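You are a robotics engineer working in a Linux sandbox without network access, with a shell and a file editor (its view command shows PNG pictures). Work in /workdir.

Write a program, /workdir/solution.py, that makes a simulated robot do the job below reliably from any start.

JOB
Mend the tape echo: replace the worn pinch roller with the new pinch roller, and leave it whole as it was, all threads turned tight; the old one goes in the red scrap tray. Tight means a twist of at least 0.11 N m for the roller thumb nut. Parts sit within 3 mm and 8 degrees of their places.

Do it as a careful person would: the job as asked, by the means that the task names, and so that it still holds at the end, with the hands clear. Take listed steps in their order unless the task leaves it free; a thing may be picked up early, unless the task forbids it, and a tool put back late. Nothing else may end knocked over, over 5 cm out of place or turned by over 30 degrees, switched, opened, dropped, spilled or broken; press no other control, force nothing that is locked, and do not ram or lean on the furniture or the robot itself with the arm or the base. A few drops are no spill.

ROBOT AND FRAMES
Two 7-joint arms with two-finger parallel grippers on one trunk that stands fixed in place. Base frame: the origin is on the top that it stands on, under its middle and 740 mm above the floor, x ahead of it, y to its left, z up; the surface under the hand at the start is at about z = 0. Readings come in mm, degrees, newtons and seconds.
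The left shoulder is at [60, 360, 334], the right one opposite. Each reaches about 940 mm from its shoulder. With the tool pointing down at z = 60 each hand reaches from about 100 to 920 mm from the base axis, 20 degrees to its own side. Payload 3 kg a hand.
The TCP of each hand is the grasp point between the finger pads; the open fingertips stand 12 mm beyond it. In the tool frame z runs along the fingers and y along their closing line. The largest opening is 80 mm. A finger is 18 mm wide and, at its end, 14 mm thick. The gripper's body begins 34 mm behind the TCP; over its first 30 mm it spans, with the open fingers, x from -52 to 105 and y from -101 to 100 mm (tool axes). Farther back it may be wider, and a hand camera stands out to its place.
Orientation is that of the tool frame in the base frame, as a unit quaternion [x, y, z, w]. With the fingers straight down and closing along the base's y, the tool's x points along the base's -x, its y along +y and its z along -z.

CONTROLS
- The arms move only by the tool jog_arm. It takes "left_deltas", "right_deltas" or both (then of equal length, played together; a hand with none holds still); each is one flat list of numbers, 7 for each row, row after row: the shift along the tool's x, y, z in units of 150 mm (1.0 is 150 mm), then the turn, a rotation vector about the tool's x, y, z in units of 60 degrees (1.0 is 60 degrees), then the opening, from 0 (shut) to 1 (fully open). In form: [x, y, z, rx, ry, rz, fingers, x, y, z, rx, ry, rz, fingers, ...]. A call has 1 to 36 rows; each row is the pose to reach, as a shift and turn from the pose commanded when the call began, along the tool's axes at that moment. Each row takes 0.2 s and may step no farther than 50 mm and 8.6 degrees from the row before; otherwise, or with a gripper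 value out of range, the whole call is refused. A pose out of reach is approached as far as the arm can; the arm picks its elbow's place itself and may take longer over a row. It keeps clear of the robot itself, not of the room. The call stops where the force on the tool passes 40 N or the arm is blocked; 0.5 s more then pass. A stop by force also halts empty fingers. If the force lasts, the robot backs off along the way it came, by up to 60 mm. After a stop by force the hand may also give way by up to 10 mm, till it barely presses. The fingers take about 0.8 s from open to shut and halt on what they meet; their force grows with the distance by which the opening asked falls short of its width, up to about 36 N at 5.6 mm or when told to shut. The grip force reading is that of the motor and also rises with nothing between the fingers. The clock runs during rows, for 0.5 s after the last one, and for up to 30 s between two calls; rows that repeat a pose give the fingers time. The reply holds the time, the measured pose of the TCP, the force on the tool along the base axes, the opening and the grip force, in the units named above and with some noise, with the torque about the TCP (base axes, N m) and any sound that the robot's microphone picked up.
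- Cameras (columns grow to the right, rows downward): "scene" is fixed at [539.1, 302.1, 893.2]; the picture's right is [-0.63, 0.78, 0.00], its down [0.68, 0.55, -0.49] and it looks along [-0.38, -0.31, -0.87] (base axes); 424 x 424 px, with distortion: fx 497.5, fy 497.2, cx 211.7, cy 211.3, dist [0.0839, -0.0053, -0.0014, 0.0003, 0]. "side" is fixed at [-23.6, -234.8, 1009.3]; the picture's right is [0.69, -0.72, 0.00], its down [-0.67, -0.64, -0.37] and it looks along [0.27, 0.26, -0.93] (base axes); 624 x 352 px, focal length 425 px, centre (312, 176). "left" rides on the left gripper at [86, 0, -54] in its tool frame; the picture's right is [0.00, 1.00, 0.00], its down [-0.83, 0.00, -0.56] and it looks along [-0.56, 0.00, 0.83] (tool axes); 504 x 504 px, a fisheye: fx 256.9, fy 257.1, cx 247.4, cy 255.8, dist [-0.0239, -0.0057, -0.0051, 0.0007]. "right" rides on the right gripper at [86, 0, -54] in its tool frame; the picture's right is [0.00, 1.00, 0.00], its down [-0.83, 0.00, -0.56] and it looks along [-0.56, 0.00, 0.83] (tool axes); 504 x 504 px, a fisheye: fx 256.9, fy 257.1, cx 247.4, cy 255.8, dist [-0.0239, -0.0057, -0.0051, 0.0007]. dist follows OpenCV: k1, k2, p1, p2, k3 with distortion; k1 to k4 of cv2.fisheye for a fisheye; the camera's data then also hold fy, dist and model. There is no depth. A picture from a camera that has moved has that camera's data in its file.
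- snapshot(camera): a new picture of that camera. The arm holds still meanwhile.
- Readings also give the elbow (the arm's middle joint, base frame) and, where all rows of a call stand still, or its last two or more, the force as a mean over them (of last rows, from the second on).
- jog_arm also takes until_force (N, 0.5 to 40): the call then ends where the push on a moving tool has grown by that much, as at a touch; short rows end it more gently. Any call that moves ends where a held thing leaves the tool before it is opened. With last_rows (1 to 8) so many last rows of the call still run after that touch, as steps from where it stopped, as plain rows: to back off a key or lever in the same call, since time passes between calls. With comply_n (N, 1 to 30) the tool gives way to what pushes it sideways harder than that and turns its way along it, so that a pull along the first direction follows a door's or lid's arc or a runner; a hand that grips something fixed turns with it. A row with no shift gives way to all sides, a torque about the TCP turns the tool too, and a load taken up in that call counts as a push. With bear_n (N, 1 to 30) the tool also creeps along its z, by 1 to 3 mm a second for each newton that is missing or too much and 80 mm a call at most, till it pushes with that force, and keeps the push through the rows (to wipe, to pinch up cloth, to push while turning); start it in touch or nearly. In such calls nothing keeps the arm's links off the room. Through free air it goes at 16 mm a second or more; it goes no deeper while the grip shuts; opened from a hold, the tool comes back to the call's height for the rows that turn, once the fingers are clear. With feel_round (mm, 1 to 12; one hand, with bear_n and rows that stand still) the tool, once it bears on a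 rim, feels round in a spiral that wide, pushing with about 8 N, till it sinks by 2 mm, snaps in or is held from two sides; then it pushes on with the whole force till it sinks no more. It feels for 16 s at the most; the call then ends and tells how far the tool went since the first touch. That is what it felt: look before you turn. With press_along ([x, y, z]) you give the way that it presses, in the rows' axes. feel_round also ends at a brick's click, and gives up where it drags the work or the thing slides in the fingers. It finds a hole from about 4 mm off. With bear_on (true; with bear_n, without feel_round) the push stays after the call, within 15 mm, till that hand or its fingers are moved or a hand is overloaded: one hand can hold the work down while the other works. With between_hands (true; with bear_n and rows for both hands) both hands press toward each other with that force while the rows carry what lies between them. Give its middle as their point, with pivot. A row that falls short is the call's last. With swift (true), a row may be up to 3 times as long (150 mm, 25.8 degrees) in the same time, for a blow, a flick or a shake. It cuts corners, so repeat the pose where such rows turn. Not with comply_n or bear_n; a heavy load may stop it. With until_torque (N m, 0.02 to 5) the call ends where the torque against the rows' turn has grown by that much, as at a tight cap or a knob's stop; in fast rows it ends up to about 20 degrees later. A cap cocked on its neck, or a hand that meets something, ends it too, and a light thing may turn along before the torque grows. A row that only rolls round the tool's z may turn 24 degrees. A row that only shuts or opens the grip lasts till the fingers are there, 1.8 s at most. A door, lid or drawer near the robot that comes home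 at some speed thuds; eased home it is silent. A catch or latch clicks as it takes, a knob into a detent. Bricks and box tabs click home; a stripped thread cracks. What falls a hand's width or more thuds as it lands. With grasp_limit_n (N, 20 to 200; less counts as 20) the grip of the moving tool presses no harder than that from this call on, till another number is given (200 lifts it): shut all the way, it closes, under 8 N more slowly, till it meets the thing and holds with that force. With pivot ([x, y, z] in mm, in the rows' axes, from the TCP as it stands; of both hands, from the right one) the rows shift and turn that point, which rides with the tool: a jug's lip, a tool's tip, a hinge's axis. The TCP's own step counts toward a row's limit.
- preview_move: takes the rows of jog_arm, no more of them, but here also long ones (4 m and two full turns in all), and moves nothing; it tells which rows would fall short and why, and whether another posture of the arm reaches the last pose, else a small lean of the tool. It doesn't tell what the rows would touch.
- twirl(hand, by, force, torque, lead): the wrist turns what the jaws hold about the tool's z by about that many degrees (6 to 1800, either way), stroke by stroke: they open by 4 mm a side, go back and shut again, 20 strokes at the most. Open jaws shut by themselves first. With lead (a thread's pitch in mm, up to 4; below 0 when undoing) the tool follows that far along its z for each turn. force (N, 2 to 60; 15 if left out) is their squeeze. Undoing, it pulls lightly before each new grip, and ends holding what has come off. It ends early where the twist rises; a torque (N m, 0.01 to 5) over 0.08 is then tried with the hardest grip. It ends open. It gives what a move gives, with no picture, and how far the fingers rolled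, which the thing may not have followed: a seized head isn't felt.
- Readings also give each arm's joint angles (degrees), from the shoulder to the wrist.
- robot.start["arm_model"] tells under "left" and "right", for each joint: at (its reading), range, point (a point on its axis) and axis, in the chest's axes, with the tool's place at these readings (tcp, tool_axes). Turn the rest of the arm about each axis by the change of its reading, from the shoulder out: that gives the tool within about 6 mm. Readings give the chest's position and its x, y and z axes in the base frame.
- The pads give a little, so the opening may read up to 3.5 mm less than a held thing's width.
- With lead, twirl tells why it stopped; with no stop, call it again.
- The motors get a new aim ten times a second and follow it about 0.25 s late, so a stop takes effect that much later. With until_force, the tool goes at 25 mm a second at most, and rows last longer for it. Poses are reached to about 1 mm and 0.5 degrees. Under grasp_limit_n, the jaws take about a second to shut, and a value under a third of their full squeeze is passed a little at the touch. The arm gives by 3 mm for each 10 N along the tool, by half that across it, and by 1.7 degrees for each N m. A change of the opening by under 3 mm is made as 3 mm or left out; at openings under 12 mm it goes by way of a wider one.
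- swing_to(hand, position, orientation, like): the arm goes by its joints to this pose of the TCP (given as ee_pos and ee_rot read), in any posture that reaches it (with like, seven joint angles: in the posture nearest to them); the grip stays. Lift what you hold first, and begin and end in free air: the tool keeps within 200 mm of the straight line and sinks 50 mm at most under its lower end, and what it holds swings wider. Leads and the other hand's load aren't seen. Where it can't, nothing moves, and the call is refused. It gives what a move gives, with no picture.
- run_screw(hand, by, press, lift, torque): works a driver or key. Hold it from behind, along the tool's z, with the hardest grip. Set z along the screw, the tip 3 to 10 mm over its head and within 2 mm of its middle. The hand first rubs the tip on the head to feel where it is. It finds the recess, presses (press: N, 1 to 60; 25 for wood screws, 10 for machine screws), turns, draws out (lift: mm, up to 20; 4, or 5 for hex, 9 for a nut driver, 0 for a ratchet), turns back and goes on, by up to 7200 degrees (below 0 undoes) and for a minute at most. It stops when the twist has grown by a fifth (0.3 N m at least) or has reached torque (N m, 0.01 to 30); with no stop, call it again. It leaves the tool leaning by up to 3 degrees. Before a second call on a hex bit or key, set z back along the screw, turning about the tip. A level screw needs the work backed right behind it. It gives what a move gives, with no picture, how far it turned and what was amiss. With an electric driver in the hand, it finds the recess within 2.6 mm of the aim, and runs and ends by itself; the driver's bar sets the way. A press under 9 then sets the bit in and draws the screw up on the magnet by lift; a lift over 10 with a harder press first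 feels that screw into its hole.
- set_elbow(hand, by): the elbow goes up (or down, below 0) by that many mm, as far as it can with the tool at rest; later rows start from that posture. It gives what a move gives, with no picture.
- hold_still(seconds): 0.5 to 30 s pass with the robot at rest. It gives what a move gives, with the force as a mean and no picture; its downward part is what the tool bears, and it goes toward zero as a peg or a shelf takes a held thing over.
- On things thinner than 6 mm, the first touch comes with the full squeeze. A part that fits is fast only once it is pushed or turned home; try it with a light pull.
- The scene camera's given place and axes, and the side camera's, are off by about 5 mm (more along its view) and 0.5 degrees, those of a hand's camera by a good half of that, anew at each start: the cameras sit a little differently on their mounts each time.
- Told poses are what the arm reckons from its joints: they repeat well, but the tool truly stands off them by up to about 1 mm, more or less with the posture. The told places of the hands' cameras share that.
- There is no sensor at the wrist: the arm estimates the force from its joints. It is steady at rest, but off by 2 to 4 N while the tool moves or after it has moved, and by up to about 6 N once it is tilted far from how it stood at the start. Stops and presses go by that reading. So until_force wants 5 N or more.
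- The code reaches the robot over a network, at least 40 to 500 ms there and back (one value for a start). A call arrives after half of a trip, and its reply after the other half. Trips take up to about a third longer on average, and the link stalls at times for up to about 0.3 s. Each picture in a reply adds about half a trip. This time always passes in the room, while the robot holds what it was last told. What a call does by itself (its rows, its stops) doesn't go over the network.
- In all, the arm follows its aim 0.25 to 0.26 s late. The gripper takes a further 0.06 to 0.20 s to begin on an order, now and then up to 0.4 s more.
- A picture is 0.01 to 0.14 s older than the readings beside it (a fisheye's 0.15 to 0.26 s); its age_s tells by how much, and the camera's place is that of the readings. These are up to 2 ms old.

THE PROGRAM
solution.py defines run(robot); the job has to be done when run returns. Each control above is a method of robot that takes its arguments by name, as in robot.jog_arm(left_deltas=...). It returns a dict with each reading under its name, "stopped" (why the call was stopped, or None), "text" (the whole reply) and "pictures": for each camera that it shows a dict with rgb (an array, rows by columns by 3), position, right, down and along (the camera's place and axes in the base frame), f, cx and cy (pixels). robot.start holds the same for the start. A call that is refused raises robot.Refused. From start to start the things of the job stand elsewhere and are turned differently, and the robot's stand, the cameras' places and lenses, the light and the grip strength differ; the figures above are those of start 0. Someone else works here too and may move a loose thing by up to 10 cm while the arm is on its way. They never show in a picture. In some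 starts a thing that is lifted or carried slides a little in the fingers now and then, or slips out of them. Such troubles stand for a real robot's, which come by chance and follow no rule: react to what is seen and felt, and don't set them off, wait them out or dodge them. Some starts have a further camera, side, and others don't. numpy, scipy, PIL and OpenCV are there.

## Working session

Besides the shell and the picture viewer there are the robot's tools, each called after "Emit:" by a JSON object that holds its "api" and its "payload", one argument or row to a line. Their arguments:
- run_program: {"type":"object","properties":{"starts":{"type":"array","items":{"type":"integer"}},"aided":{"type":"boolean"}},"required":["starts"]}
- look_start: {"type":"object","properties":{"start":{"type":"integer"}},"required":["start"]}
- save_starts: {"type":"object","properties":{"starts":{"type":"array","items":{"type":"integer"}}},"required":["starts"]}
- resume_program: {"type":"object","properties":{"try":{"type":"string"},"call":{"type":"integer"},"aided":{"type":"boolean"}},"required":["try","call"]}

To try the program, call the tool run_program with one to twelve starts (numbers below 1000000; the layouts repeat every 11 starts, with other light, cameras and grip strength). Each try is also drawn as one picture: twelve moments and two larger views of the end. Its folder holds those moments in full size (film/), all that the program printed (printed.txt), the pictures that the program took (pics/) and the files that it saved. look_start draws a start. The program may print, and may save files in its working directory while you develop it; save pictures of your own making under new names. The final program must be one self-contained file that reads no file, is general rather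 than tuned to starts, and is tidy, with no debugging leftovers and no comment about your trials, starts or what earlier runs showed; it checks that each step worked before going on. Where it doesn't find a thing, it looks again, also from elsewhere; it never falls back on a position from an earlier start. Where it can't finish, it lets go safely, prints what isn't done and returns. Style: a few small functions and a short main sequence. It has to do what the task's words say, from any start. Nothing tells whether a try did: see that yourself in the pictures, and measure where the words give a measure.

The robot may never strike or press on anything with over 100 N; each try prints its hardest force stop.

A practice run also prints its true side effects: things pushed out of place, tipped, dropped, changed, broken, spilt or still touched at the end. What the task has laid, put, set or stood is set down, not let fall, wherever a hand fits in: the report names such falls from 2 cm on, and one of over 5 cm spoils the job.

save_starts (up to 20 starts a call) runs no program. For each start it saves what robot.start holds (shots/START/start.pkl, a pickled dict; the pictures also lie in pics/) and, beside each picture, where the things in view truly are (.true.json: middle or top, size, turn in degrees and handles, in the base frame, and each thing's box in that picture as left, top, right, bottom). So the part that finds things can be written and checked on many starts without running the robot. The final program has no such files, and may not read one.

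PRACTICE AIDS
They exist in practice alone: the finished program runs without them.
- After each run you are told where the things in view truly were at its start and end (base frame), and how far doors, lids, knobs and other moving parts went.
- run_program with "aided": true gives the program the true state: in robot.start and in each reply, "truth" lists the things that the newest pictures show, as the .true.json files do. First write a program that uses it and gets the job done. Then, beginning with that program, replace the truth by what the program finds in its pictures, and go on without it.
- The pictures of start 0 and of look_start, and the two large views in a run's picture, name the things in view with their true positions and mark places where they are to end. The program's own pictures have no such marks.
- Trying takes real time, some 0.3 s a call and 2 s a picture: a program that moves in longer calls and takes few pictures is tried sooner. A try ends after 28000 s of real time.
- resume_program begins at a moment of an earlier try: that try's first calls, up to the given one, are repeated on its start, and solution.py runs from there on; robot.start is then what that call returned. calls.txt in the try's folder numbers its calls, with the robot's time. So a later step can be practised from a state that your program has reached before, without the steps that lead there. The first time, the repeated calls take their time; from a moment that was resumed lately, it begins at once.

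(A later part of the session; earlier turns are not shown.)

Emit:
{"api": "run_program", "payload": {
  "starts": [106,107,108,109,110,111,112,113,114,115,116],
  "aided": true
}}

```text
start 106: the program ran to its end; ended at 1440 s after 587 calls; force stops 0; side effects: none; picture: runs/022_start106/film.png
truly, at the start (base frame, mm): tape echo middle [294.0, -243.0, 55.0], turned -85.0 degrees; new pinch roller middle [206.0, -556.0, 8.0], turned 21.0 degrees; green roller hood middle [283.0, -310.0, 101.0], turned -85.0 degrees; red scrap tray inside top [187.0, -2.0, 4.0], turned -63.0 degrees; tape echo leaflet middle [596.0, -281.0, 133.0], turned -90.0 degrees; enamel mug middle [400.0, -700.0, 40.0], turned -102.0 degrees; duct tape middle [570.0, -630.0, 24.0], turned -105.0 degrees; pen pot middle [560.0, 220.0, 49.0], turned -71.0 degrees
truly, at the end (base frame, mm): tape echo middle [294.0, -244.0, 55.0], turned -85.0 degrees; green roller hood middle [283.0, -310.0, 101.0], turned -86.0 degrees; worn pinch roller middle [187.0, -4.0, 12.0], turned -88.0 degrees; red scrap tray inside top [187.0, -2.0, 4.0], turned -63.0 degrees

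start 107: the program ran to its end; ended at 1473 s after 557 calls; force stops 2, the hardest at 40 N; side effects: none; picture: runs/022_start107/film.png
truly, at the start (base frame, mm): tape echo middle [265.0, 26.0, 55.0], turned -107.0 degrees; new pinch roller middle [380.0, -255.0, 8.0], turned -75.0 degrees; green roller hood middle [231.0, -31.0, 101.0], turned -107.0 degrees; red scrap tray inside top [246.0, 323.0, 4.0], turned -127.0 degrees; tape echo leaflet middle [561.0, 6.0, 133.0], turned -98.0 degrees; pen pot middle [560.0, 470.0, 49.0], turned -71.0 degrees; duct tape middle [570.0, -380.0, 24.0], turned -105.0 degrees; red scrap tray middle [246.0, 323.0, 18.0], turned -127.0 degrees; enamel mug middle [400.0, -450.0, 40.0], turned -102.0 degrees
truly, at the end (base frame, mm): tape echo middle [265.0, 26.0, 55.0], turned -107.0 degrees; new pinch roller middle [225.0, -30.0, 84.0], turned -77.0 degrees; green roller hood middle [230.0, -31.0, 101.0], turned -108.0 degrees; worn pinch roller middle [247.0, 321.0, 12.0], turned -102.0 degrees; red scrap tray inside top [246.0, 323.0, 4.0], turned -127.0 degrees

start 108: the program ran to its end; ended at 1259 s after 347 calls; force stops 1, the hardest at 40 N; side effects: none; picture: runs/022_start108/film.png
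truly, at the start (base frame, mm): tape echo middle [284.0, -148.0, 55.0], turned -82.0 degrees; new pinch roller middle [121.0, -70.0, 8.0], turned 126.0 degrees; green roller hood middle [277.0, -215.0, 101.0], turned -82.0 degrees; red scrap tray inside top [93.0, 150.0, 4.0], turned -92.0 degrees; tape echo leaflet middle [542.0, -30.0, 133.0], turned -87.0 degrees; enamel mug middle [350.0, -550.0, 40.0], turned -102.0 degrees; duct tape middle [520.0, -480.0, 24.0], turned -105.0 degrees
truly, at the end (base frame, mm): tape echo middle [284.0, -148.0, 55.0], turned -82.0 degrees; new pinch roller middle [121.0, -70.0, 8.0], turned 126.0 degrees; white roller washer middle [271.0, -216.0, 96.0], turned -82.0 degrees; roller thumb nut middle [271.0, -216.0, 107.0], turned -82.0 degrees; green roller hood middle [234.0, -553.0, 46.0], turned -169.0 degrees; worn pinch roller middle [271.0, -216.0, 84.0], turned -82.0 degrees; red scrap tray inside top [93.0, 150.0, 4.0], turned -92.0 degrees
Stopped: no hand can move the hood. Not done: hood off, thumb nut off, washer off, worn roller into the tray, new roller on, washer on, thumb nut on and tight, hood on.

start 109: the program ran to its end; ended at 1431 s after 631 calls; force stops 1, the hardest at 42 N; side effects: none; picture: runs/022_start109/film.png
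truly, at the start (base frame, mm): tape echo middle [285.0, -98.0, 55.0], turned -68.0 degrees; new pinch roller middle [224.0, -381.0, 8.0], turned 20.0 degrees; green roller hood middle [294.0, -165.0, 101.0], turned -68.0 degrees; red scrap tray inside top [199.0, 195.0, 4.0], turned -103.0 degrees; duct tape middle [520.0, -530.0, 24.0], turned -105.0 degrees; enamel mug middle [350.0, -600.0, 40.0], turned -102.0 degrees; tape echo leaflet middle [563.0, -184.0, 133.0], turned -88.0 degrees
truly, at the end (base frame, mm): tape echo middle [285.0, -98.0, 55.0], turned -68.0 degrees; green roller hood middle [294.0, -164.0, 101.0], turned -68.0 degrees; worn pinch roller middle [201.0, 193.0, 12.0], turned 19.0 degrees; red scrap tray inside top [199.0, 196.0, 4.0], turned -103.0 degrees

start 110: the program ran to its end; ended at 1142 s after 496 calls; force stops 0; side effects: none; picture: runs/022_start110/film.png
truly, at the start (base frame, mm): tape echo middle [210.0, -76.0, 55.0], turned -102.0 degrees; new pinch roller middle [260.0, -285.0, 8.0], turned 143.0 degrees; green roller hood middle [181.0, -136.0, 101.0], turned -102.0 degrees; red scrap tray inside top [310.0, 207.0, 4.0], turned -76.0 degrees; tape echo leaflet middle [529.0, 24.0, 133.0], turned -91.0 degrees; duct tape middle [520.0, -480.0, 24.0], turned -105.0 degrees; enamel mug middle [350.0, -550.0, 40.0], turned -102.0 degrees; pen pot middle [510.0, 370.0, 49.0], turned -71.0 degrees; red scrap tray middle [310.0, 207.0, 18.0], turned -76.0 degrees
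truly, at the end (base frame, mm): tape echo middle [210.0, -76.0, 55.0], turned -102.0 degrees; new pinch roller middle [175.0, -134.0, 84.0], turned 163.0 degrees; white roller washer middle [175.0, -134.0, 96.0], turned -112.0 degrees; roller thumb nut middle [226.0, -141.0, 74.0], turned -104.0 degrees; green roller hood middle [403.0, -245.0, 38.0], turned -104.0 degrees; worn pinch roller middle [315.0, 210.0, 12.0], turned -102.0 degrees; red scrap tray inside top [311.0, 208.0, 4.0], turned -76.0 degrees
Stopped: the thumb nut does not get to its place. Not done: thumb nut on and tight, hood on.

start 111: the program ran to its end; ended at 1162 s after 391 calls; force stops 1, the hardest at 49 N; side effects: none; picture: runs/022_start111/film.png
truly, at the start (base frame, mm): tape echo middle [246.0, 23.0, 55.0], turned -74.0 degrees; new pinch roller middle [204.0, -281.0, 8.0], turned 53.0 degrees; green roller hood middle [248.0, -44.0, 101.0], turned -74.0 degrees; red scrap tray inside top [274.0, 339.0, 4.0], turned -101.0 degrees; tape echo leaflet middle [560.0, 70.0, 133.0], turned -89.0 degrees; duct tape middle [520.0, -380.0, 24.0], turned -105.0 degrees; pen pot middle [510.0, 470.0, 49.0], turned -71.0 degrees
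truly, at the end (base frame, mm): tape echo middle [245.0, 23.0, 55.0], turned -75.0 degrees; new pinch roller middle [241.0, -45.0, 84.0], turned 54.0 degrees; green roller hood middle [246.0, -44.0, 101.0], turned -75.0 degrees; worn pinch roller middle [280.0, 343.0, 12.0], turned -75.0 degrees; red scrap tray inside top [274.0, 340.0, 4.0], turned -101.0 degrees

start 112: the program ran to its end; ended at 792 s after 246 calls; force stops 0; side effects: none; picture: runs/022_start112/film.png
truly, at the start (base frame, mm): tape echo middle [271.0, 105.0, 55.0], turned -84.0 degrees; new pinch roller middle [116.0, 8.0, 8.0], turned -71.0 degrees; green roller hood middle [262.0, 39.0, 101.0], turned -84.0 degrees; red scrap tray inside top [246.0, 380.0, 4.0], turned -91.0 degrees; tape echo leaflet middle [513.0, 77.0, 133.0], turned -89.0 degrees; pen pot middle [510.0, 520.0, 49.0], turned -71.0 degrees
truly, at the end (base frame, mm): tape echo middle [271.0, 105.0, 55.0], turned -84.0 degrees; new pinch roller middle [257.0, 38.0, 84.0], turned -88.0 degrees; green roller hood middle [263.0, 39.0, 101.0], turned -84.0 degrees; worn pinch roller middle [246.0, 380.0, 12.0], turned -68.0 degrees; red scrap tray inside top [246.0, 380.0, 4.0], turned -91.0 degrees

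start 113: the program ran to its end; ended at 1228 s after 534 calls; force stops 0; side effects: none; picture: runs/022_start113/film.png
truly, at the start (base frame, mm): tape echo middle [288.0, -97.0, 55.0], turned -119.0 degrees; new pinch roller middle [431.0, -325.0, 8.0], turned -70.0 degrees; green roller hood middle [243.0, -146.0, 101.0], turned -119.0 degrees; red scrap tray inside top [278.0, 183.0, 4.0], turned -74.0 degrees; tape echo leaflet middle [599.0, -102.0, 133.0], turned -96.0 degrees; enamel mug middle [400.0, -600.0, 40.0], turned -102.0 degrees; duct tape middle [570.0, -530.0, 24.0], turned -105.0 degrees; pen pot middle [560.0, 320.0, 49.0], turned -71.0 degrees; red scrap tray middle [278.0, 183.0, 18.0], turned -74.0 degrees
truly, at the end (base frame, mm): tape echo middle [288.0, -97.0, 55.0], turned -119.0 degrees; new pinch roller middle [237.0, -143.0, 84.0], turned -70.0 degrees; green roller hood middle [243.0, -146.0, 101.0], turned -119.0 degrees; worn pinch roller middle [279.0, 184.0, 12.0], turned 58.0 degrees; red scrap tray inside top [278.0, 184.0, 4.0], turned -74.0 degrees

start 114: the program ran to its end; ended at 1343 s after 542 calls; force stops 1, the hardest at 40 N; side effects: none; picture: runs/022_start114/film.png
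truly, at the start (base frame, mm): tape echo middle [270.0, 69.0, 55.0], turned -75.0 degrees; new pinch roller middle [173.0, -266.0, 8.0], turned -114.0 degrees; green roller hood middle [272.0, 2.0, 101.0], turned -75.0 degrees; red scrap tray inside top [254.0, 391.0, 4.0], turned -103.0 degrees; tape echo leaflet middle [590.0, 159.0, 133.0], turned -85.0 degrees; pen pot middle [560.0, 520.0, 49.0], turned -71.0 degrees; duct tape middle [570.0, -330.0, 24.0], turned -105.0 degrees
truly, at the end (base frame, mm): tape echo middle [269.0, 69.0, 55.0], turned -75.0 degrees; new pinch roller middle [265.0, 1.0, 84.0], turned -141.0 degrees; white roller washer middle [265.0, 1.0, 96.0], turned -87.0 degrees; roller thumb nut middle [265.0, 1.0, 107.0], turned -29.0 degrees; green roller hood middle [271.0, 2.0, 101.0], turned 105.0 degrees; worn pinch roller middle [257.0, 392.0, 12.0], turned -72.0 degrees; red scrap tray inside top [255.0, 393.0, 4.0], turned -103.0 degrees

start 115: the program ran to its end; ended at 905 s after 337 calls; force stops 0; side effects: none; picture: runs/022_start115/film.png
truly, at the start (base frame, mm): tape echo middle [223.0, -35.0, 55.0], turned -92.0 degrees; new pinch roller middle [294.0, -244.0, 8.0], turned -51.0 degrees; green roller hood middle [204.0, -100.0, 101.0], turned -92.0 degrees; red scrap tray inside top [247.0, 264.0, 4.0], turned -108.0 degrees; tape echo leaflet middle [483.0, -48.0, 133.0], turned -94.0 degrees; enamel mug middle [400.0, -500.0, 40.0], turned -102.0 degrees; duct tape middle [570.0, -430.0, 24.0], turned -105.0 degrees
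truly, at the end (base frame, mm): tape echo middle [223.0, -35.0, 55.0], turned -92.0 degrees; new pinch roller middle [199.0, -100.0, 84.0], turned -41.0 degrees; green roller hood middle [204.0, -100.0, 101.0], turned -92.0 degrees; worn pinch roller middle [252.0, 265.0, 12.0], turned -91.0 degrees; red scrap tray inside top [248.0, 265.0, 4.0], turned -108.0 degrees

start 116: the program ran to its end; ended at 1465 s after 1542 calls; force stops 1, the hardest at 70 N; side effects: none; picture: runs/022_start116/film.png
truly, at the start (base frame, mm): tape echo middle [214.0, 14.0, 55.0], turned -100.0 degrees; new pinch roller middle [249.0, -244.0, 8.0], turned -177.0 degrees; green roller hood middle [187.0, -48.0, 101.0], turned -100.0 degrees; red scrap tray inside top [211.0, 255.0, 4.0], turned -102.0 degrees; duct tape middle [570.0, -430.0, 24.0], turned -105.0 degrees; tape echo leaflet middle [509.0, -64.0, 133.0], turned -104.0 degrees; enamel mug middle [400.0, -500.0, 40.0], turned -102.0 degrees
truly, at the end (base frame, mm): tape echo middle [214.0, 14.0, 55.0], turned -100.0 degrees; new pinch roller middle [249.0, -244.0, 8.0], turned -177.0 degrees; white roller washer middle [77.0, -24.0, 4.0], turned 9.0 degrees; roller thumb nut middle [264.0, -45.0, 78.0], turned -89.0 degrees; green roller hood middle [355.0, 215.0, 38.0], turned -100.0 degrees; worn pinch roller middle [181.0, -47.0, 84.0], turned -99.0 degrees; red scrap tray inside top [211.0, 255.0, 4.0], turned -102.0 degrees
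Stopped: no hand can move the washer. Not done: washer off, worn roller into the tray, new roller on, washer on, thumb nut on and tight, hood on.
```

```bash
cd /workdir; grep -c DROP runs/022_*/log.txt | tr '\n' ' '; echo; grep "passed its limit" runs/022_*/log.txt | sed -E 's/^runs.([^/]*).log.txt:([0-9]+) t[0-9]+ ([^ ]+) .*limit at ([0-9]+) N.*/\4 \1 \2 \3/' | sort -n -r; for s in 108 110 116; do echo == $s; grep "LEG\|DROP\|RESULT\|left the tool\|take>grip\|NOTFOUND" runs/022_start$s/log.txt | sed -E 's/ q \[.*//; s/jog_a . \{[^}]*\}//' | cut -c1-170 | tail -32; done
```

```text
runs/022_start106/log.txt:6 runs/022_start107/log.txt:7 runs/022_start108/log.txt:1 runs/022_start109/log.txt:7 runs/022_start110/log.txt:6 runs/022_start111/log.txt:3 runs/022_start112/log.txt:2 runs/022_start113/log.txt:7 runs/022_start114/log.txt:5 runs/022_start115/log.txt:4 runs/022_start116/log.txt:3 
70 022_start116 996 take>lower
49 022_start111 265 put>slide_on>set_down>lower
42 022_start109 203 take>grip
40 022_start114 46 take>lower
40 022_start108 210 take>lower
40 022_start107 299 put>slide_on>set_down>lower
40 022_start107 281 put>slide_on>set_down>lower
== 108
   LEG hood aside left cost 1.71 [ 274.1 -212.8  137.     8.     0. ] [ 325. -370.   75.    8.    0.] [ 325.  -370.     0.     7.3    0.     0. ] 1.3s
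25 t71 take>grip  [ 276.6 -214.8  136.7] y8.3 p-0.1 op 21.1 g 36.3 F [0.7, -0.3, 1.4]
   DROP hood row 12 of 15
   RESULT hood WRONG [ 48.9 316.2  60. ] lean 0 true [231.0, -553.0, 46.0] 90
   LEG hood aside left cost 1.16 [ 279.9 -236.8  145.2  -68.    15. ] [ 325.  -370.    77.2  -68.    15. ] [ 325.  -370.     0.     7.6    0.     0. ] 7.5s
   RESULT hood WRONG [ 19.7 421.6  54. ] lean 0 true [231.0, -553.0, 46.0] 90
   LEG hood aside left cost 1.08 [ 250.7 -131.4  137.     0.     0. ] [355.  95.  75.   0.   0.] [355.   95.    0.  -81.8   0.    0. ] 6.8s
   RESULT hood right [-2.7  2.5 -1.3] lean 89 true [231.0, -553.0, 46.0] 90
   LEG hood aside right cost 7.84 [ 264.4 -542.6   49.2   12.   -45. ] [ 370.  -415.    78.4  120.    30. ] [ 370.  -415.     0.   -78.4    0.     0. ] 15.8s
148 t726 take>grip  [ 283.8 -543.6   66.4] y12.2 p-44.9 op 0.0 g 28.8 F [3.9, 1.1, 0.8]
   RESULT hood WRONG [-17.4  -1.9   0.2] lean 90 true [231.0, -553.0, 46.0] 90
   LEG hood aside right cost 10.23 [ 177.3 -561.9   49.9   12.   -45. ] [ 310.  -415.    78.6   24.   -45. ] [ 310.  -415.     0.   -80.3    0.     0. ] 16.0s
   RESULT hood WRONG [-17.8  -1.9  -0.5] lean 89 true [232.0, -553.0, 46.0] 90
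   LEG hood aside right cost 11.68 [ 177.9 -562.3   49.4   12.   -45. ] [ 310.  -415.    78.6   24.   -45. ] [ 310.  -415.     0.   -79.3    0.     0. ] 16.1s
   RESULT hood right [-1.4  1.4  0.1] lean 90 true [233.0, -553.0, 46.0] 90
   LEG hood aside right cost 9.19 [ 267.9 -544.5   49.4   12.   -45. ] [ 370.  -415.    78.4  120.    30. ] [ 370.  -415.     0.   -78.4    0.     0. ] 17.4s
211 t902 take>grip  [ 284.7 -541.6   66.5] y11.8 p-45.0 op 0.0 g 29.1 F [4.6, 0.6, 1.5]
   RESULT hood WRONG [-17.8  -1.3   0.2] lean 90 true [233.0, -553.0, 46.0] 90
   LEG hood aside right cost 11.87 [ 178.9 -561.2   49.9   20.   -45. ] [ 310.  -415.    78.6   24.   -45. ] [ 310.  -415.     0.   -80.3    0.     0. ] 15.8s
   RESULT hood WRONG [-17.9  -0.8   0.5] lean 90 true [233.0, -553.0, 46.0] 90
   LEG hood aside right cost 13.18 [ 178.8 -560.9   50.3   20.   -45. ] [ 310.  -415.    78.6   24.   -45. ] [ 310.  -415.     0.   -80.2    0.     0. ] 16.8s
   RESULT hood right [-0.3  1.4 -0.2] lean 90 true [233.0, -552.0, 46.0] 90
   LEG hood aside right cost 10.69 [ 269.  -543.6   49.2   12.   -45. ] [ 370.  -415.    78.4  120.    30. ] [ 370.  -415.     0.   -78.5    0.     0. ] 17.4s
275 t1080 take>grip  [ 284.8 -541.5   66.5] y11.8 p-44.8 op 0.0 g 28.8 F [2.4, 2.2, 4.0]
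   RESULT hood WRONG [-19.6  13.3   4.9] lean 86 true [233.0, -552.0, 46.0] 90
   LEG hood aside right cost 7.08 [ 206.8 -502.4   56.6  -84.   -30. ] [ 370.  -415.    78.4  -64.   -30. ] [ 370. -415.    0.    8.    0.    0.] 14.5s
   RESULT hood WRONG [-17.8  -1.9  -0.5] lean 89 true [233.0, -553.0, 46.0] 90
   LEG hood aside right cost 14.58 [ 178.9 -562.3   49.4    4.   -45. ] [ 310.  -415.    78.6   24.   -45. ] [ 310.  -415.     0.   -79.5    0.     0. ] 17.1s
   RESULT hood WRONG [-18.1  -1.6  -0.2] lean 90 true [234.0, -553.0, 46.0] 90
== 110
   DROP thumb nut row 6 of 7
   RESULT thumb nut right [-0.5  0.6  0.3] lean 36 true [227.0, -137.0, 74.0] 142
   LEG thumb nut seat left cost 1.67 [ 226.5 -136.4   83.8  -12.    30. ] [ 258.3 -137.4   85.5  -12.     0. ] [ 258.3 -137.4   72.   -12.7    0.     0. ] 0.9s
   LEG thumb nut seat left cost 6.00 [ 241.2 -140.7   79.4  -16.     0. ] [ 258.3 -137.4   88.9  -16.   -30. ] [ 258.3 -137.4   72.   -12.7    0.     0. ] 0.9s
   LEG thumb nut seat left cost 1.71 [ 228.3 -136.9   82.7  -12.    30. ] [ 258.3 -137.4   85.5  -12.     0. ] [ 258.3 -137.4   72.   -12.7    0.     0. ] 0.9s
   LEG thumb nut seat left cost 6.06 [ 244.  -141.4   78.7  -16.     0. ] [ 258.3 -137.4   88.9  -16.   -30. ] [ 258.3 -137.4   72.   -12.7    0.     0. ] 1.0s
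   LEG thumb nut seat left cost 1.80 [ 228.2 -137.    82.7  -12.    30. ] [ 258.3 -137.4   85.5  -12.     0. ] [ 258.3 -137.4   72.   -12.7    0.     0. ] 0.9s
   LEG thumb nut seat left cost 6.08 [ 249.  -143.2   78.5  -24.     0. ] [ 258.3 -137.4   88.9  -24.   -30. ] [ 258.3 -137.4   72.   -12.7    0.     0. ] 0.9s
   LEG thumb nut seat left cost 1.74 [ 228.4 -137.1   82.7  -12.    30. ] [ 258.3 -137.4   85.5  -12.     0. ] [ 258.3 -137.4   72.   -12.7    0.     0. ] 0.9s
   LEG thumb nut seat left cost 6.09 [ 245.7 -142.1   78.3  -16.     0. ] [ 258.3 -137.4   88.9  -16.   -30. ] [ 258.3 -137.4   72.   -12.7    0.     0. ] 0.9s
   LEG thumb nut seat left cost 1.76 [ 228.5 -136.9   82.7  -12.    30. ] [ 258.3 -137.4   85.5  -12.     0. ] [ 258.3 -137.4   72.   -12.7    0.     0. ] 0.9s
   LEG thumb nut seat left cost 6.09 [ 246.4 -143.2   78.4  -20.     0. ] [ 258.3 -137.4   88.9  -20.   -30. ] [ 258.3 -137.4   72.   -12.7    0.     0. ] 0.9s
   LEG thumb nut seat left cost 1.83 [ 228.4 -137.1   82.7  -12.    30. ] [ 258.3 -137.4   85.5  -12.     0. ] [ 258.3 -137.4   72.   -12.7    0.     0. ] 0.9s
   LEG thumb nut seat left cost 6.03 [ 241.8 -143.9   81.2  -20.    15. ] [ 258.3 -137.4   87.7  -20.   -15. ] [ 258.3 -137.4   72.   -12.7    0.     0. ] 0.9s
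   LEG thumb nut seat left cost 2.15 [ 228.8 -137.6   82.   -12.    30. ] [ 258.3 -137.4   85.5  -12.     0. ] [ 258.3 -137.4   72.   -12.7    0.     0. ] 0.9s
   LEG thumb nut seat left cost 5.89 [ 239.4 -143.8   79.8  -24.     0. ] [ 258.3 -137.4   87.7  -24.   -15. ] [ 258.3 -137.4   72.   -12.7    0.     0. ] 0.9s
   LEG thumb nut seat left cost 2.48 [ 227.9 -138.    82.9  -12.    30. ] [ 258.3 -137.4   85.5  -12.     0. ] [ 258.3 -137.4   72.   -12.7    0.     0. ] 0.9s
   LEG thumb nut seat left cost 6.06 [ 249.2 -141.6   78.8  -36.     0. ] [ 258.3 -137.4   88.9  -36.   -30. ] [ 258.3 -137.4   72.   -12.7    0.     0. ] 0.9s
   LEG thumb nut seat left cost 5.97 [ 228.1 -140.1   81.7  -20.   -45. ] [ 258.3 -137.4   87.7  -20.   -15. ] [ 258.3 -137.4   72.   -12.7    0.     0. ] 0.9s
   LEG thumb nut seat left cost 6.21 [ 220.8 -134.6   77.9  -64.     0. ] [ 258.3 -137.4   89.1  -64.   -45. ] [ 258.3 -137.4   72.   -12.7    0.     0. ] 0.9s
385 t946 take>grip  [ 225.5 -141.8   84. ] y-63.8 p-0.1 op 25.5 g 40.8 F [0.2, -1.2, 2.5]
   LEG thumb nut seat left cost 0.05 [ 255.3 -128.9   85.5  -12.     0. ] [ 174.  -133.7  114.5  -12.     0. ] [ 174.  -133.7  101.   -12.7    0.     0. ] 0.2s
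403 t973 take>grip  [ 255.8 -129.4   85.3] y-12.1 p-0.1 op 24.6 g 40.9 F [1.2, -1.3, 2.4]
   LEG thumb nut seat left cost 3.83 [ 255.7 -130.    88.9  -92.    30. ] [ 258.5 -138.2   89.1  -76.   -45. ] [ 258.5 -138.2   72.   -13.1    0.     0. ] 0.9s
428 t1011 take>grip  [ 255.  -128.9   88.6] y-91.9 p30.3 op 24.8 g 41.0 F [-1.2, -0.8, 1.8]
   LEG thumb nut seat left cost 1.36 [ 251.9 -132.5   86.5  -80.    15. ] [ 258.5 -138.2   89.1  -80.   -45. ] [ 258.5 -138.2   72.   -13.1    0.     0. ] 0.9s
446 t1040 take>grip  [ 253.3 -133.9   86.1] y-80.1 p14.9 op 23.5 g 41.1 F [0.6, 0.9, 1.3]
   LEG thumb nut seat left cost 0.06 [ 258.7 -140.9   85.5  -12.     0. ] [ 174.2 -134.1  114.5  -12.     0. ] [ 174.2 -134.1  101.   -13.1    0.     0. ] 0.2s
464 t1068 take>grip  [ 259.5 -141.2   85.5] y-12.2 p0.1 op 25.1 g 40.7 F [1.5, 0.8, 2.1]
   DROP thumb nut row 6 of 7
   RESULT thumb nut right [-0.3  1.2  0.5] lean 37 true [226.0, -141.0, 74.0] 143
   LEG thumb nut seat left cost 1.67 [ 225.7 -139.8   83.9  -12.    30. ] [ 258.  -137.5   85.5  -12.     0. ] [ 258.  -137.5   72.   -12.8    0.     0. ] 0.9s
== 116
   LEG thumb nut aside left cost 0.28 [180.1 -48.8 114.5 -88.    0. ] [264.4 -45.5  85.5 -88.    0. ] [264.4 -45.5  72.   -9.7   0.    0. ] 0.2s
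74 t178 take>grip  [181.  -45.7 114.8] y-88.1 p-0.2 op 24.8 g 33.3 F [-1.5, -0.2, 1.6]
   DROP thumb nut row 6 of 17
   RESULT thumb nut right [-1.6  2.2  0. ] lean 0 true [363.0, -148.0, 6.0] 180
   LEG thumb nut aside left cost 2.16 [ 361.4 -145.8   16.9 -172.   -30. ] [264.  -45.   88.9 -88.  -30. ] [264.  -45.   72.   -9.7   0.    0. ] 0.7s
102 t419 take>grip  [ 363.6 -147.5   16.7] y-172.1 p-30.0 op 23.4 g 32.9 F [0.2, 2.0, 1.9]
   LEG washer aside left cost 0.20 [ 180.1  -48.8  106.  -164.     0. ] [ 274.1   14.1   86.  -140.     0. ] [274.1  14.1  72.   -9.7   0.    0. ] 0.2s
120 t446 take>grip  [181.2 -45.8 105.8] y-164.1 p-0.2 op 27.0 g 32.7 F [2.1, 1.4, 1.9]
   DROP washer row 4 of 9
   RESULT washer WRONG [186.4 -19.8  84. ] lean 0 true [77.0, -24.0, 4.0] 180
   LEG washer aside left cost 0.03 [ 263.4  -43.8   98.  -124.     0. ] [ 274.5   14.5   86.  -124.     0. ] [274.5  14.5  72.   -9.7   0.    0. ] 0.8s
145 t496 take>grip  [268.4 -40.6  98.6] y-124.1 p-0.1 op 0.0 g 26.0 F [-0.1, 0.9, 1.3]
   RESULT washer right [-1.6 -0.6  0. ] lean 0 true [77.0, -24.0, 4.0] 180
   LEG washer aside left cost 5.94 [ 75.4 -24.6  16.2 -44.  -15. ] [273.8  13.8  88.2 -44.  -15. ] [273.8  13.8  72.   -9.8   0.    0. ] 1.1s
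   RESULT washer right [0.2 0.7 0. ] lean 0 true [77.0, -24.0, 4.0] 180
   LEG washer aside right cost 5.95 [ 77.2 -23.3  14.   16.    0. ] [273.8  13.8  86.   40.    0. ] [273.8  13.8  72.   -9.8   0.    0. ] 1.3s
   RESULT washer right [0.8 0.7 0. ] lean 0 true [77.0, -24.0, 4.0] 180
   LEG washer aside left cost 5.98 [  77.8  -23.3   16.2 -180.    15. ] [ 273.8   13.8   88.2 -140.    15. ] [273.8  13.8  72.   -9.8   0.    0. ] 1.1s
   RESULT washer right [0.5 1.  0. ] lean 0 true [77.0, -24.0, 4.0] 180
   LEG washer aside right cost 6.01 [ 77.5 -23.   14.  120.    0. ] [273.8  13.8  86.  128.    0. ] [273.8  13.8  72.   -9.8   0.    0. ] 1.4s
   RESULT washer right [0.6 0.3 0. ] lean 0 true [77.0, -24.0, 4.0] 180
   LEG washer aside left cost 6.01 [  77.6  -23.7   16.2 -196.    15. ] [ 273.8   13.8   88.2 -140.    15. ] [273.8  13.8  72.   -9.8   0.    0. ] 1.0s
   RESULT washer right [0.3 1.  0. ] lean 0 true [77.0, -24.0, 4.0] 180
   LEG washer aside left cost 7.26 [ 77.3 -23.   14.  -44.    0. ] [273.8  13.8  86.  -52.    0. ] [273.8  13.8  72.   -9.8   0.    0. ] 3.6s
   RESULT washer right [1.  0.6 0. ] lean 0 true [77.0, -24.0, 4.0] 180
   LEG washer aside right cost 7.45 [ 78.  -23.4  14.   16.    0. ] [273.8  13.8  86.   40.    0. ] [273.8  13.8  72.   -9.8   0.    0. ] 3.8s
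   RESULT washer right [1.  0.5 0. ] lean 0 true [77.0, -24.0, 4.0] 180
   LEG washer aside left cost 7.48 [  78.   -23.5   16.2 -180.    15. ] [ 273.8   13.8   88.2 -140.    15. ] [273.8  13.8  72.   -9.8   0.    0. ] 3.5s
   RESULT washer WRONG [ 52.5 -69.4  74.2] lean 68 true [77.0, -24.0, 4.0] 180
   LEG washer aside left cost 1.22 [ 129.5  -93.4   84.1 -100.   -15. ] [ 273.8   13.8   89.4 -136.    30. ] [273.8  13.8  72.   -9.8   0.    0. ] 0.9s
1286 t1335 take>grip  [131.5 -89.8  85.5] y-99.9 p-14.9 op 0.0 g 25.8 F [-0.7, 1.1, 1.1]
   RESULT washer WRONG [-72.1 -20.5  57.4] lean 70 true [77.0, -24.0, 4.0] 180
```

```bash
cd /workdir && wc -l src/*.py && cat src/a_head.py src/b_things.py src/c_sight.py
```

```text
   72 src/a_head.py
   85 src/b_things.py
   67 src/c_sight.py
  140 src/d_arm.py
   82 src/e_bench.py
  131 src/f_find.py
  137 src/g_plan.py
  177 src/h_job.py
   78 src/y_dev.py
  969 total
"""Replace the pinch roller of a tape echo.

Lengths are in mm and angles in degrees, in the base frame. A hand's pose is
[x, y, z, yaw, pitch]. A thing's place is [x, y, z, yaw, lean about x, lean about y],
where z is its foot's height before it leans about its middle.
The machine's origin lies under the roller's spindle, with x toward its back.
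"""
from collections import namedtuple
from contextlib import suppress
from functools import partial

import cv2
import numpy as np
from scipy.ndimage import maximum_filter1d
from scipy.spatial.transform import Rotation

DECK, COVER, SPINDLE_TOP, TRAY_FLOOR = 62, 72, 110, 4
LEAD, TIGHT = 1.0, 0.16
TRAVEL, PLAY = 145, 14
REST_POSTURE = [0, -42, 0, 112, 0, 110, 0]
UP = np.array([0, 0, 1.0])


class Trouble(Exception):
    """A step did not work."""


def wrapped(angle, period=360):
    return (angle + period / 2) % period - period / 2


def apart(a, b):
    return np.hypot(a[..., 0] - b[..., 0], a[..., 1] - b[..., 1])


def excess(amount):
    return np.maximum(0, amount) ** 2


def lattice(*values):
    return np.stack(np.meshgrid(*values, indexing="ij"), -1).reshape(-1, len(values)).astype(float)


def in_batches(function, rows):
    return np.concatenate([function(batch) for batch in np.array_split(rows, len(rows) // 2000 + 1)])


def raised(pose, z):
    return np.array([*pose[:2], z, *pose[3:]])


def tool_axes(pose):
    """The fingers point down, leaning toward the heading yaw by pitch; the camera trails."""
    return Rotation.from_euler("ZY", pose[..., 3:] * [1, -1] + [0, 180], degrees=True)


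def attitude(place):
    lean = Rotation.from_rotvec(place[..., [4, 5, 5]] * [1, 1, 0], degrees=True)
    return lean * Rotation.from_rotvec(place[..., 3:4] * UP, degrees=True)


def leaning(place):
    return np.hypot(place[..., 4], place[..., 5])


def beside(place, x, y, z):
    """The place at x, y in the frame of an upright thing, at the height z."""
    return np.array([*(place[:2] + attitude(place).apply([x, y, 0])[:2]), z, place[3], 0, 0])


def middle(thing, place):
    return place[..., :3] + thing.height / 2 * UP


# ---------------------------------------------------------------- the things

# red over green, green over blue, and lightness against the surroundings
GREEN, RED, BRASS, RUST = (-0.65, 0.62, 0), (0.95, 0.1, 0), (0.33, 0.88, 0.1), (0.52, 0.76, 0)
BLACK, STEEL, WHITE = (0.05, 0.05, -0.25), (0.05, 0.25, 0.1), (0.08, 0.25, 0.2)


class Thing:
    """Boxes (x0, x1, y0, y1, top) that it fills, and a sketch of its edges. A part also has a
    width in the fingers, the TCP's height over its foot, and its foot's height on the machine."""

    def __init__(self, name, boxes, sketch=(), width=0, grip=0, seat=0, round=False):
        self.name, self.boxes, self.sketch = name, np.array(boxes), np.array([row for rows in sketch for row in rows])
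        self.width, self.grip, self.seat, self.round = width, grip, seat, round
        self.height, self.size = self.boxes[:, 4].max(), 1.5 * np.abs(self.boxes[:, :4]).max()


def polyline(*corners):
    return np.vstack([np.linspace(a, b, 7, endpoint=False) for a, b in zip(corners, corners[1:])] + [corners[-1]])


def oblong(x0, x1, y0, y1):
    return polyline((x0, y0, 0), (x1, y0, 0), (x1, y1, 0), (x0, y1, 0), (x0, y0, 0))


def circle(radius, count=24):
    angles = np.linspace(0, 2 * np.pi, count + 1)
    return radius / np.cos(np.pi / count) * np.c_[np.cos(angles), np.sin(angles), 0 * angles]


def strokes(line, colour, face, wall=0):
    """For each piece of an edge: its ends, a spot farther in, the normals of its two faces, the spot's colour."""
    a, b = line[:-1], line[1:]
    spots = 0.36 * (a + b) + 0.28 * a.mean(axis=0)
    return np.stack(np.broadcast_arrays(a, b, spots, wall * np.cross(b - a, UP), face, colour), axis=1)


def prism(outline, foot, top, colour):
    return np.vstack([strokes(outline + z * UP, colour, up * UP, top - foot) for z, up in {foot: -1, top: 1}.items()])


def hood_sketch(x, y, top):
    """The knob shows no clear edges: only the colour in their middles tells the roof from the open foot."""
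    corners = np.array([(x, y, 0), (-x, y, 0), (-x, -y, 0), (x, -y, 0)])
    walls = [strokes(polyline(a, b, b + top * UP, a + top * UP, a), GREEN, a + b) for a, b in zip(corners, np.roll(corners, 1, 0))]
    foot, roof = (strokes(oblong(-x, x, -y, y) + z * UP, GREEN, up * UP) for z, up in ((0, -1), (top, 1)))
    knob = strokes(circle(10.5, 30) + 75 * UP, BLACK, UP)
    foot[:, 2], knob[:, 1], knob[:, 2] = 0, knob[:, 0], 70 * UP
    return [*walls, foot, roof, knob]


def disc(name, radius, height, colour, hubs, **handling):
    """A disc is sketched as seen from x, with the two flanks of its wall."""
    flanks = np.vstack([strokes(polyline((0, y, 0), (0, y, height)), colour, (1, 0, 0)) for y in (-radius, radius)])
    flanks[:, 2] = flanks[:, 2] * [0, 0.6, 1] + [0.8 * radius, 0, 0]
    rings = [strokes(line + z * UP, tone, up * UP) for z, up in ((0, -1), (height, 1))
             for line, tone in [(circle(3.3, 8), BLACK)] + [(circle(hub, 12), BRASS) for hub in hubs]]
    sketch = [prism(circle(radius), 0, height, colour), flanks, *rings]
    return Thing(name, [(*0.9 * radius * np.array([-1, 1, -1, 1]), height)], sketch, round=True, **handling)


NUT = disc("thumb nut", 13, 12, STEEL, [], width=24, grip=13.5, seat=101)
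WASHER = disc("washer", 14, 8, WHITE, [], width=26, grip=14, seat=92)
WORN = disc("worn roller", 18.5, 16, RUST, [9], width=37, grip=14, seat=76)
NEW = disc("new roller", 18.5, 16, BLACK, [9], width=37, grip=14, seat=76)
HOOD = Thing("hood", [(-38, 38, -46, 46, 61), (-10, 10, -10, 10, 76)], hood_sketch(37, 45, 59), width=22, grip=75, seat=DECK)
MACHINE = Thing("tape echo",
                [(-65, 121, -73, 202, DECK), (59, 107, -14, 184, COVER), (-27, 39, -42, 42, 68), (-80, -60, 35, 155, 45),
                 (0, 17, 66, 180, 80), (33, 39, 57, 63, 80), (33, 39, 183, 189, 80), (22, 28, -3, 3, 95),
                 (-6, 6, -6, 6, NEW.seat), (-3, 3, -3, 3, SPINDLE_TOP)],
                [prism(oblong(-65, 121, -73, 202), DECK, DECK, STEEL), prism(oblong(-59, 115, -67, 196), DECK, DECK, STEEL),
                 prism(oblong(59, 106.5, -14, 183.5), DECK, COVER, RUST), prism(oblong(-26.5, 39, -41.5, 41.5), DECK, 68, STEEL)])
TRAY = Thing("tray", [(-51, 51, -51, 51, TRAY_FLOOR), (50, 55, -55, 55, 35), (-55, -50, -55, 55, 35),
                      (-55, 55, 50, 55, 35), (-55, 55, -55, -50, 35)],
             [prism(oblong(-55, 55, -55, 55), 0, 34, RED), prism(oblong(-51, 51, -51, 51), 34, TRAY_FLOOR, RED)])
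LEAFLET = Thing("leaflet", [(0.73 * (top - 30), 210, -212, 212, top) for top in range(30, 271, 30)],
                [strokes(polyline((193, -210, 265), (0, -210, 0), (0, 0, 0), (0, 210, 0), (193, 210, 265)), WHITE, UP)])
PAD = polyline((-8.5, 41.4, -9.8), (-8.5, 49, -9.8), (-8.5, 49, 4.3), (10.3, 49, 4.3), (10.3, 41.4, 4.3))
PADS = Thing("open finger pads", [(0, 0, 0, 0, 0)], [strokes(PAD * [1, side, 1], BLACK, (-1, 0, 0)) for side in (1, -1)])
TRUNK = Thing("trunk", [(-120, 64, -25, 25, 107), (-45, 45, -45, 45, 50), (-80, 20, -22, 22, 900)])
ARM_BASE = Thing("arm base", [(-100, 75, -100, 100, 80), (-70, 70, -70, 70, 420)])
CLUTTER = Thing("piece of something else", [(-15, 15, -15, 15, 100)])
ON_COVER = {NUT: 15, WASHER: 75, WORN: 145, NEW: 145}


# ---------------------------------------------------------------- seeing

def blur(image, sigma):
    return cv2.GaussianBlur(image, (0, 0), sigma)


class View:
    """A hand camera's picture as maps of edge direction and of colour, both freed of the lighting."""

    def __init__(self, picture, shift):
        self.lens, self.eye = picture, picture["position"] + shift
        self.axes = np.array([picture["right"], picture["down"], picture["along"]])
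        rgb = blur(picture["rgb"].astype(np.float32), 1)
        dx, dy = cv2.Sobel(rgb, -1, 1, 0), cv2.Sobel(rgb, -1, 0, 1)
        xx, yy, xy = (dx * dx).sum(axis=2), (dy * dy).sum(axis=2), (dx * dy).sum(axis=2)
        usual = cv2.dilate(xx + yy, np.ones((3, 3))) + 3 * np.median((xx + yy)[100:400, 100:400])
        self.edges = np.dstack([(xx - yy) / usual, 2 * xy / usual])
        white_gripper = np.median(rgb[460:490, 200:300], axis=(0, 1))
        levels = np.log(rgb * white_gripper.mean() / white_gripper + 4)
        tint, light = -np.diff(levels, axis=2), levels.mean(axis=2)
        self.colours = np.dstack([tint / np.sqrt((tint ** 2).sum(axis=2, keepdims=True) + 0.1),
                                  0.3 * np.tanh(2 * (light - blur(light, 20)))])

    def pixels(self, points):
        x, y, z = np.moveaxis(np.float32((points - self.eye) @ self.axes.T), -1, 0)
        lens, r = self.lens, np.hypot(x, y) + 1e-6
        angle = np.arctan2(r, z)
        scale = angle * np.polyval(np.float32([*lens["dist"][::-1], 1]), angle ** 2) / r
        return np.float32(np.stack([lens["f"] * x * scale + lens["cx"], lens["fy"] * y * scale + lens["cy"]], -1))

    def colours_at(self, points):
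        return cv2.remap(self.colours, self.pixels(points), None, cv2.INTER_LINEAR, borderValue=(9, 9, 9))

    def likeness(self, thing, places, sigma):
        """For each place, how well the edges and colours of the thing would fit the picture."""
        turn, middles = attitude(places), middle(thing, places)
        if thing.round:
            x, y, _ = turn.inv().apply(self.eye - middles).T
            turn = turn * Rotation.from_rotvec(np.arctan2(y, x)[:, None] * UP)
        axes, eyes = turn.as_matrix(), turn.inv().apply(self.eye - middles)
        points = thing.sketch[:, :3] - thing.height / 2 * UP
        wall, face = (eyes @ thing.sketch[:, k].T > np.sum(points[:, 0] * thing.sketch[:, k], axis=1) for k in (3, 4))
        a, b, spots = (points[:, k] @ axes.transpose(0, 2, 1) + middles[:, None] for k in range(3))
        a, b = self.pixels(a), self.pixels(b)
        edges = cv2.remap(blur(self.edges, sigma), (a + b) / 2, None, cv2.INTER_LINEAR) * np.hypot(1, sigma / 1.2)
        x, y = np.moveaxis(b - a, -1, 0)
        length = np.hypot(x, y) + 1e-6
        cos, sin, weights = (y * y - x * x) / length ** 2, -2 * x * y / length ** 2, (wall | face) * np.minimum(length, 4) + 1e-9
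        weights *= 1.01 - sum(term * np.average(term, 1, weights, keepdims=True) for term in (cos, sin))
        alike = np.exp(-((self.colours_at(spots) - thing.sketch[:, 5]) ** 2).sum(axis=2) / 0.2)
        return np.average(edges[..., 0] * cos + edges[..., 1] * sin, 1, weights) + 0.5 * np.average(alike, 1, face + 1e-9)


def match(views, thing, seeds, spread, doubt=lambda places: 0, agreeing=2):
    """Climb from ever fewer of the seeds to the score and place that some of the views agree on most."""
    def scores(sigma, places):
        return np.sort([view.likeness(thing, places, sigma) for view in views], axis=0)[-agreeing:].mean(axis=0) - doubt(places)

    best, found, chance = seeds, in_batches(partial(scores, 2), seeds), np.random.default_rng(0)
    for step, sigma in enumerate((2, 2, 1, 1, 1, 0.5, 0.5, 0.5, 0.5, 0.5)):
        best = best[np.argsort(-found)[:max(16, len(seeds) // (200 * 2 ** step))]]
        tries = np.concatenate([[best], best + 0.73 ** step * chance.normal(size=(40, *best.shape)) * spread])
        each = in_batches(partial(scores, sigma), tries.reshape(-1, 6)).reshape(len(tries), -1)
        found, best = each.max(axis=0), tries[each.argmax(axis=0), np.arange(len(best))]
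    return found.max(), best[found.argmax()]
```

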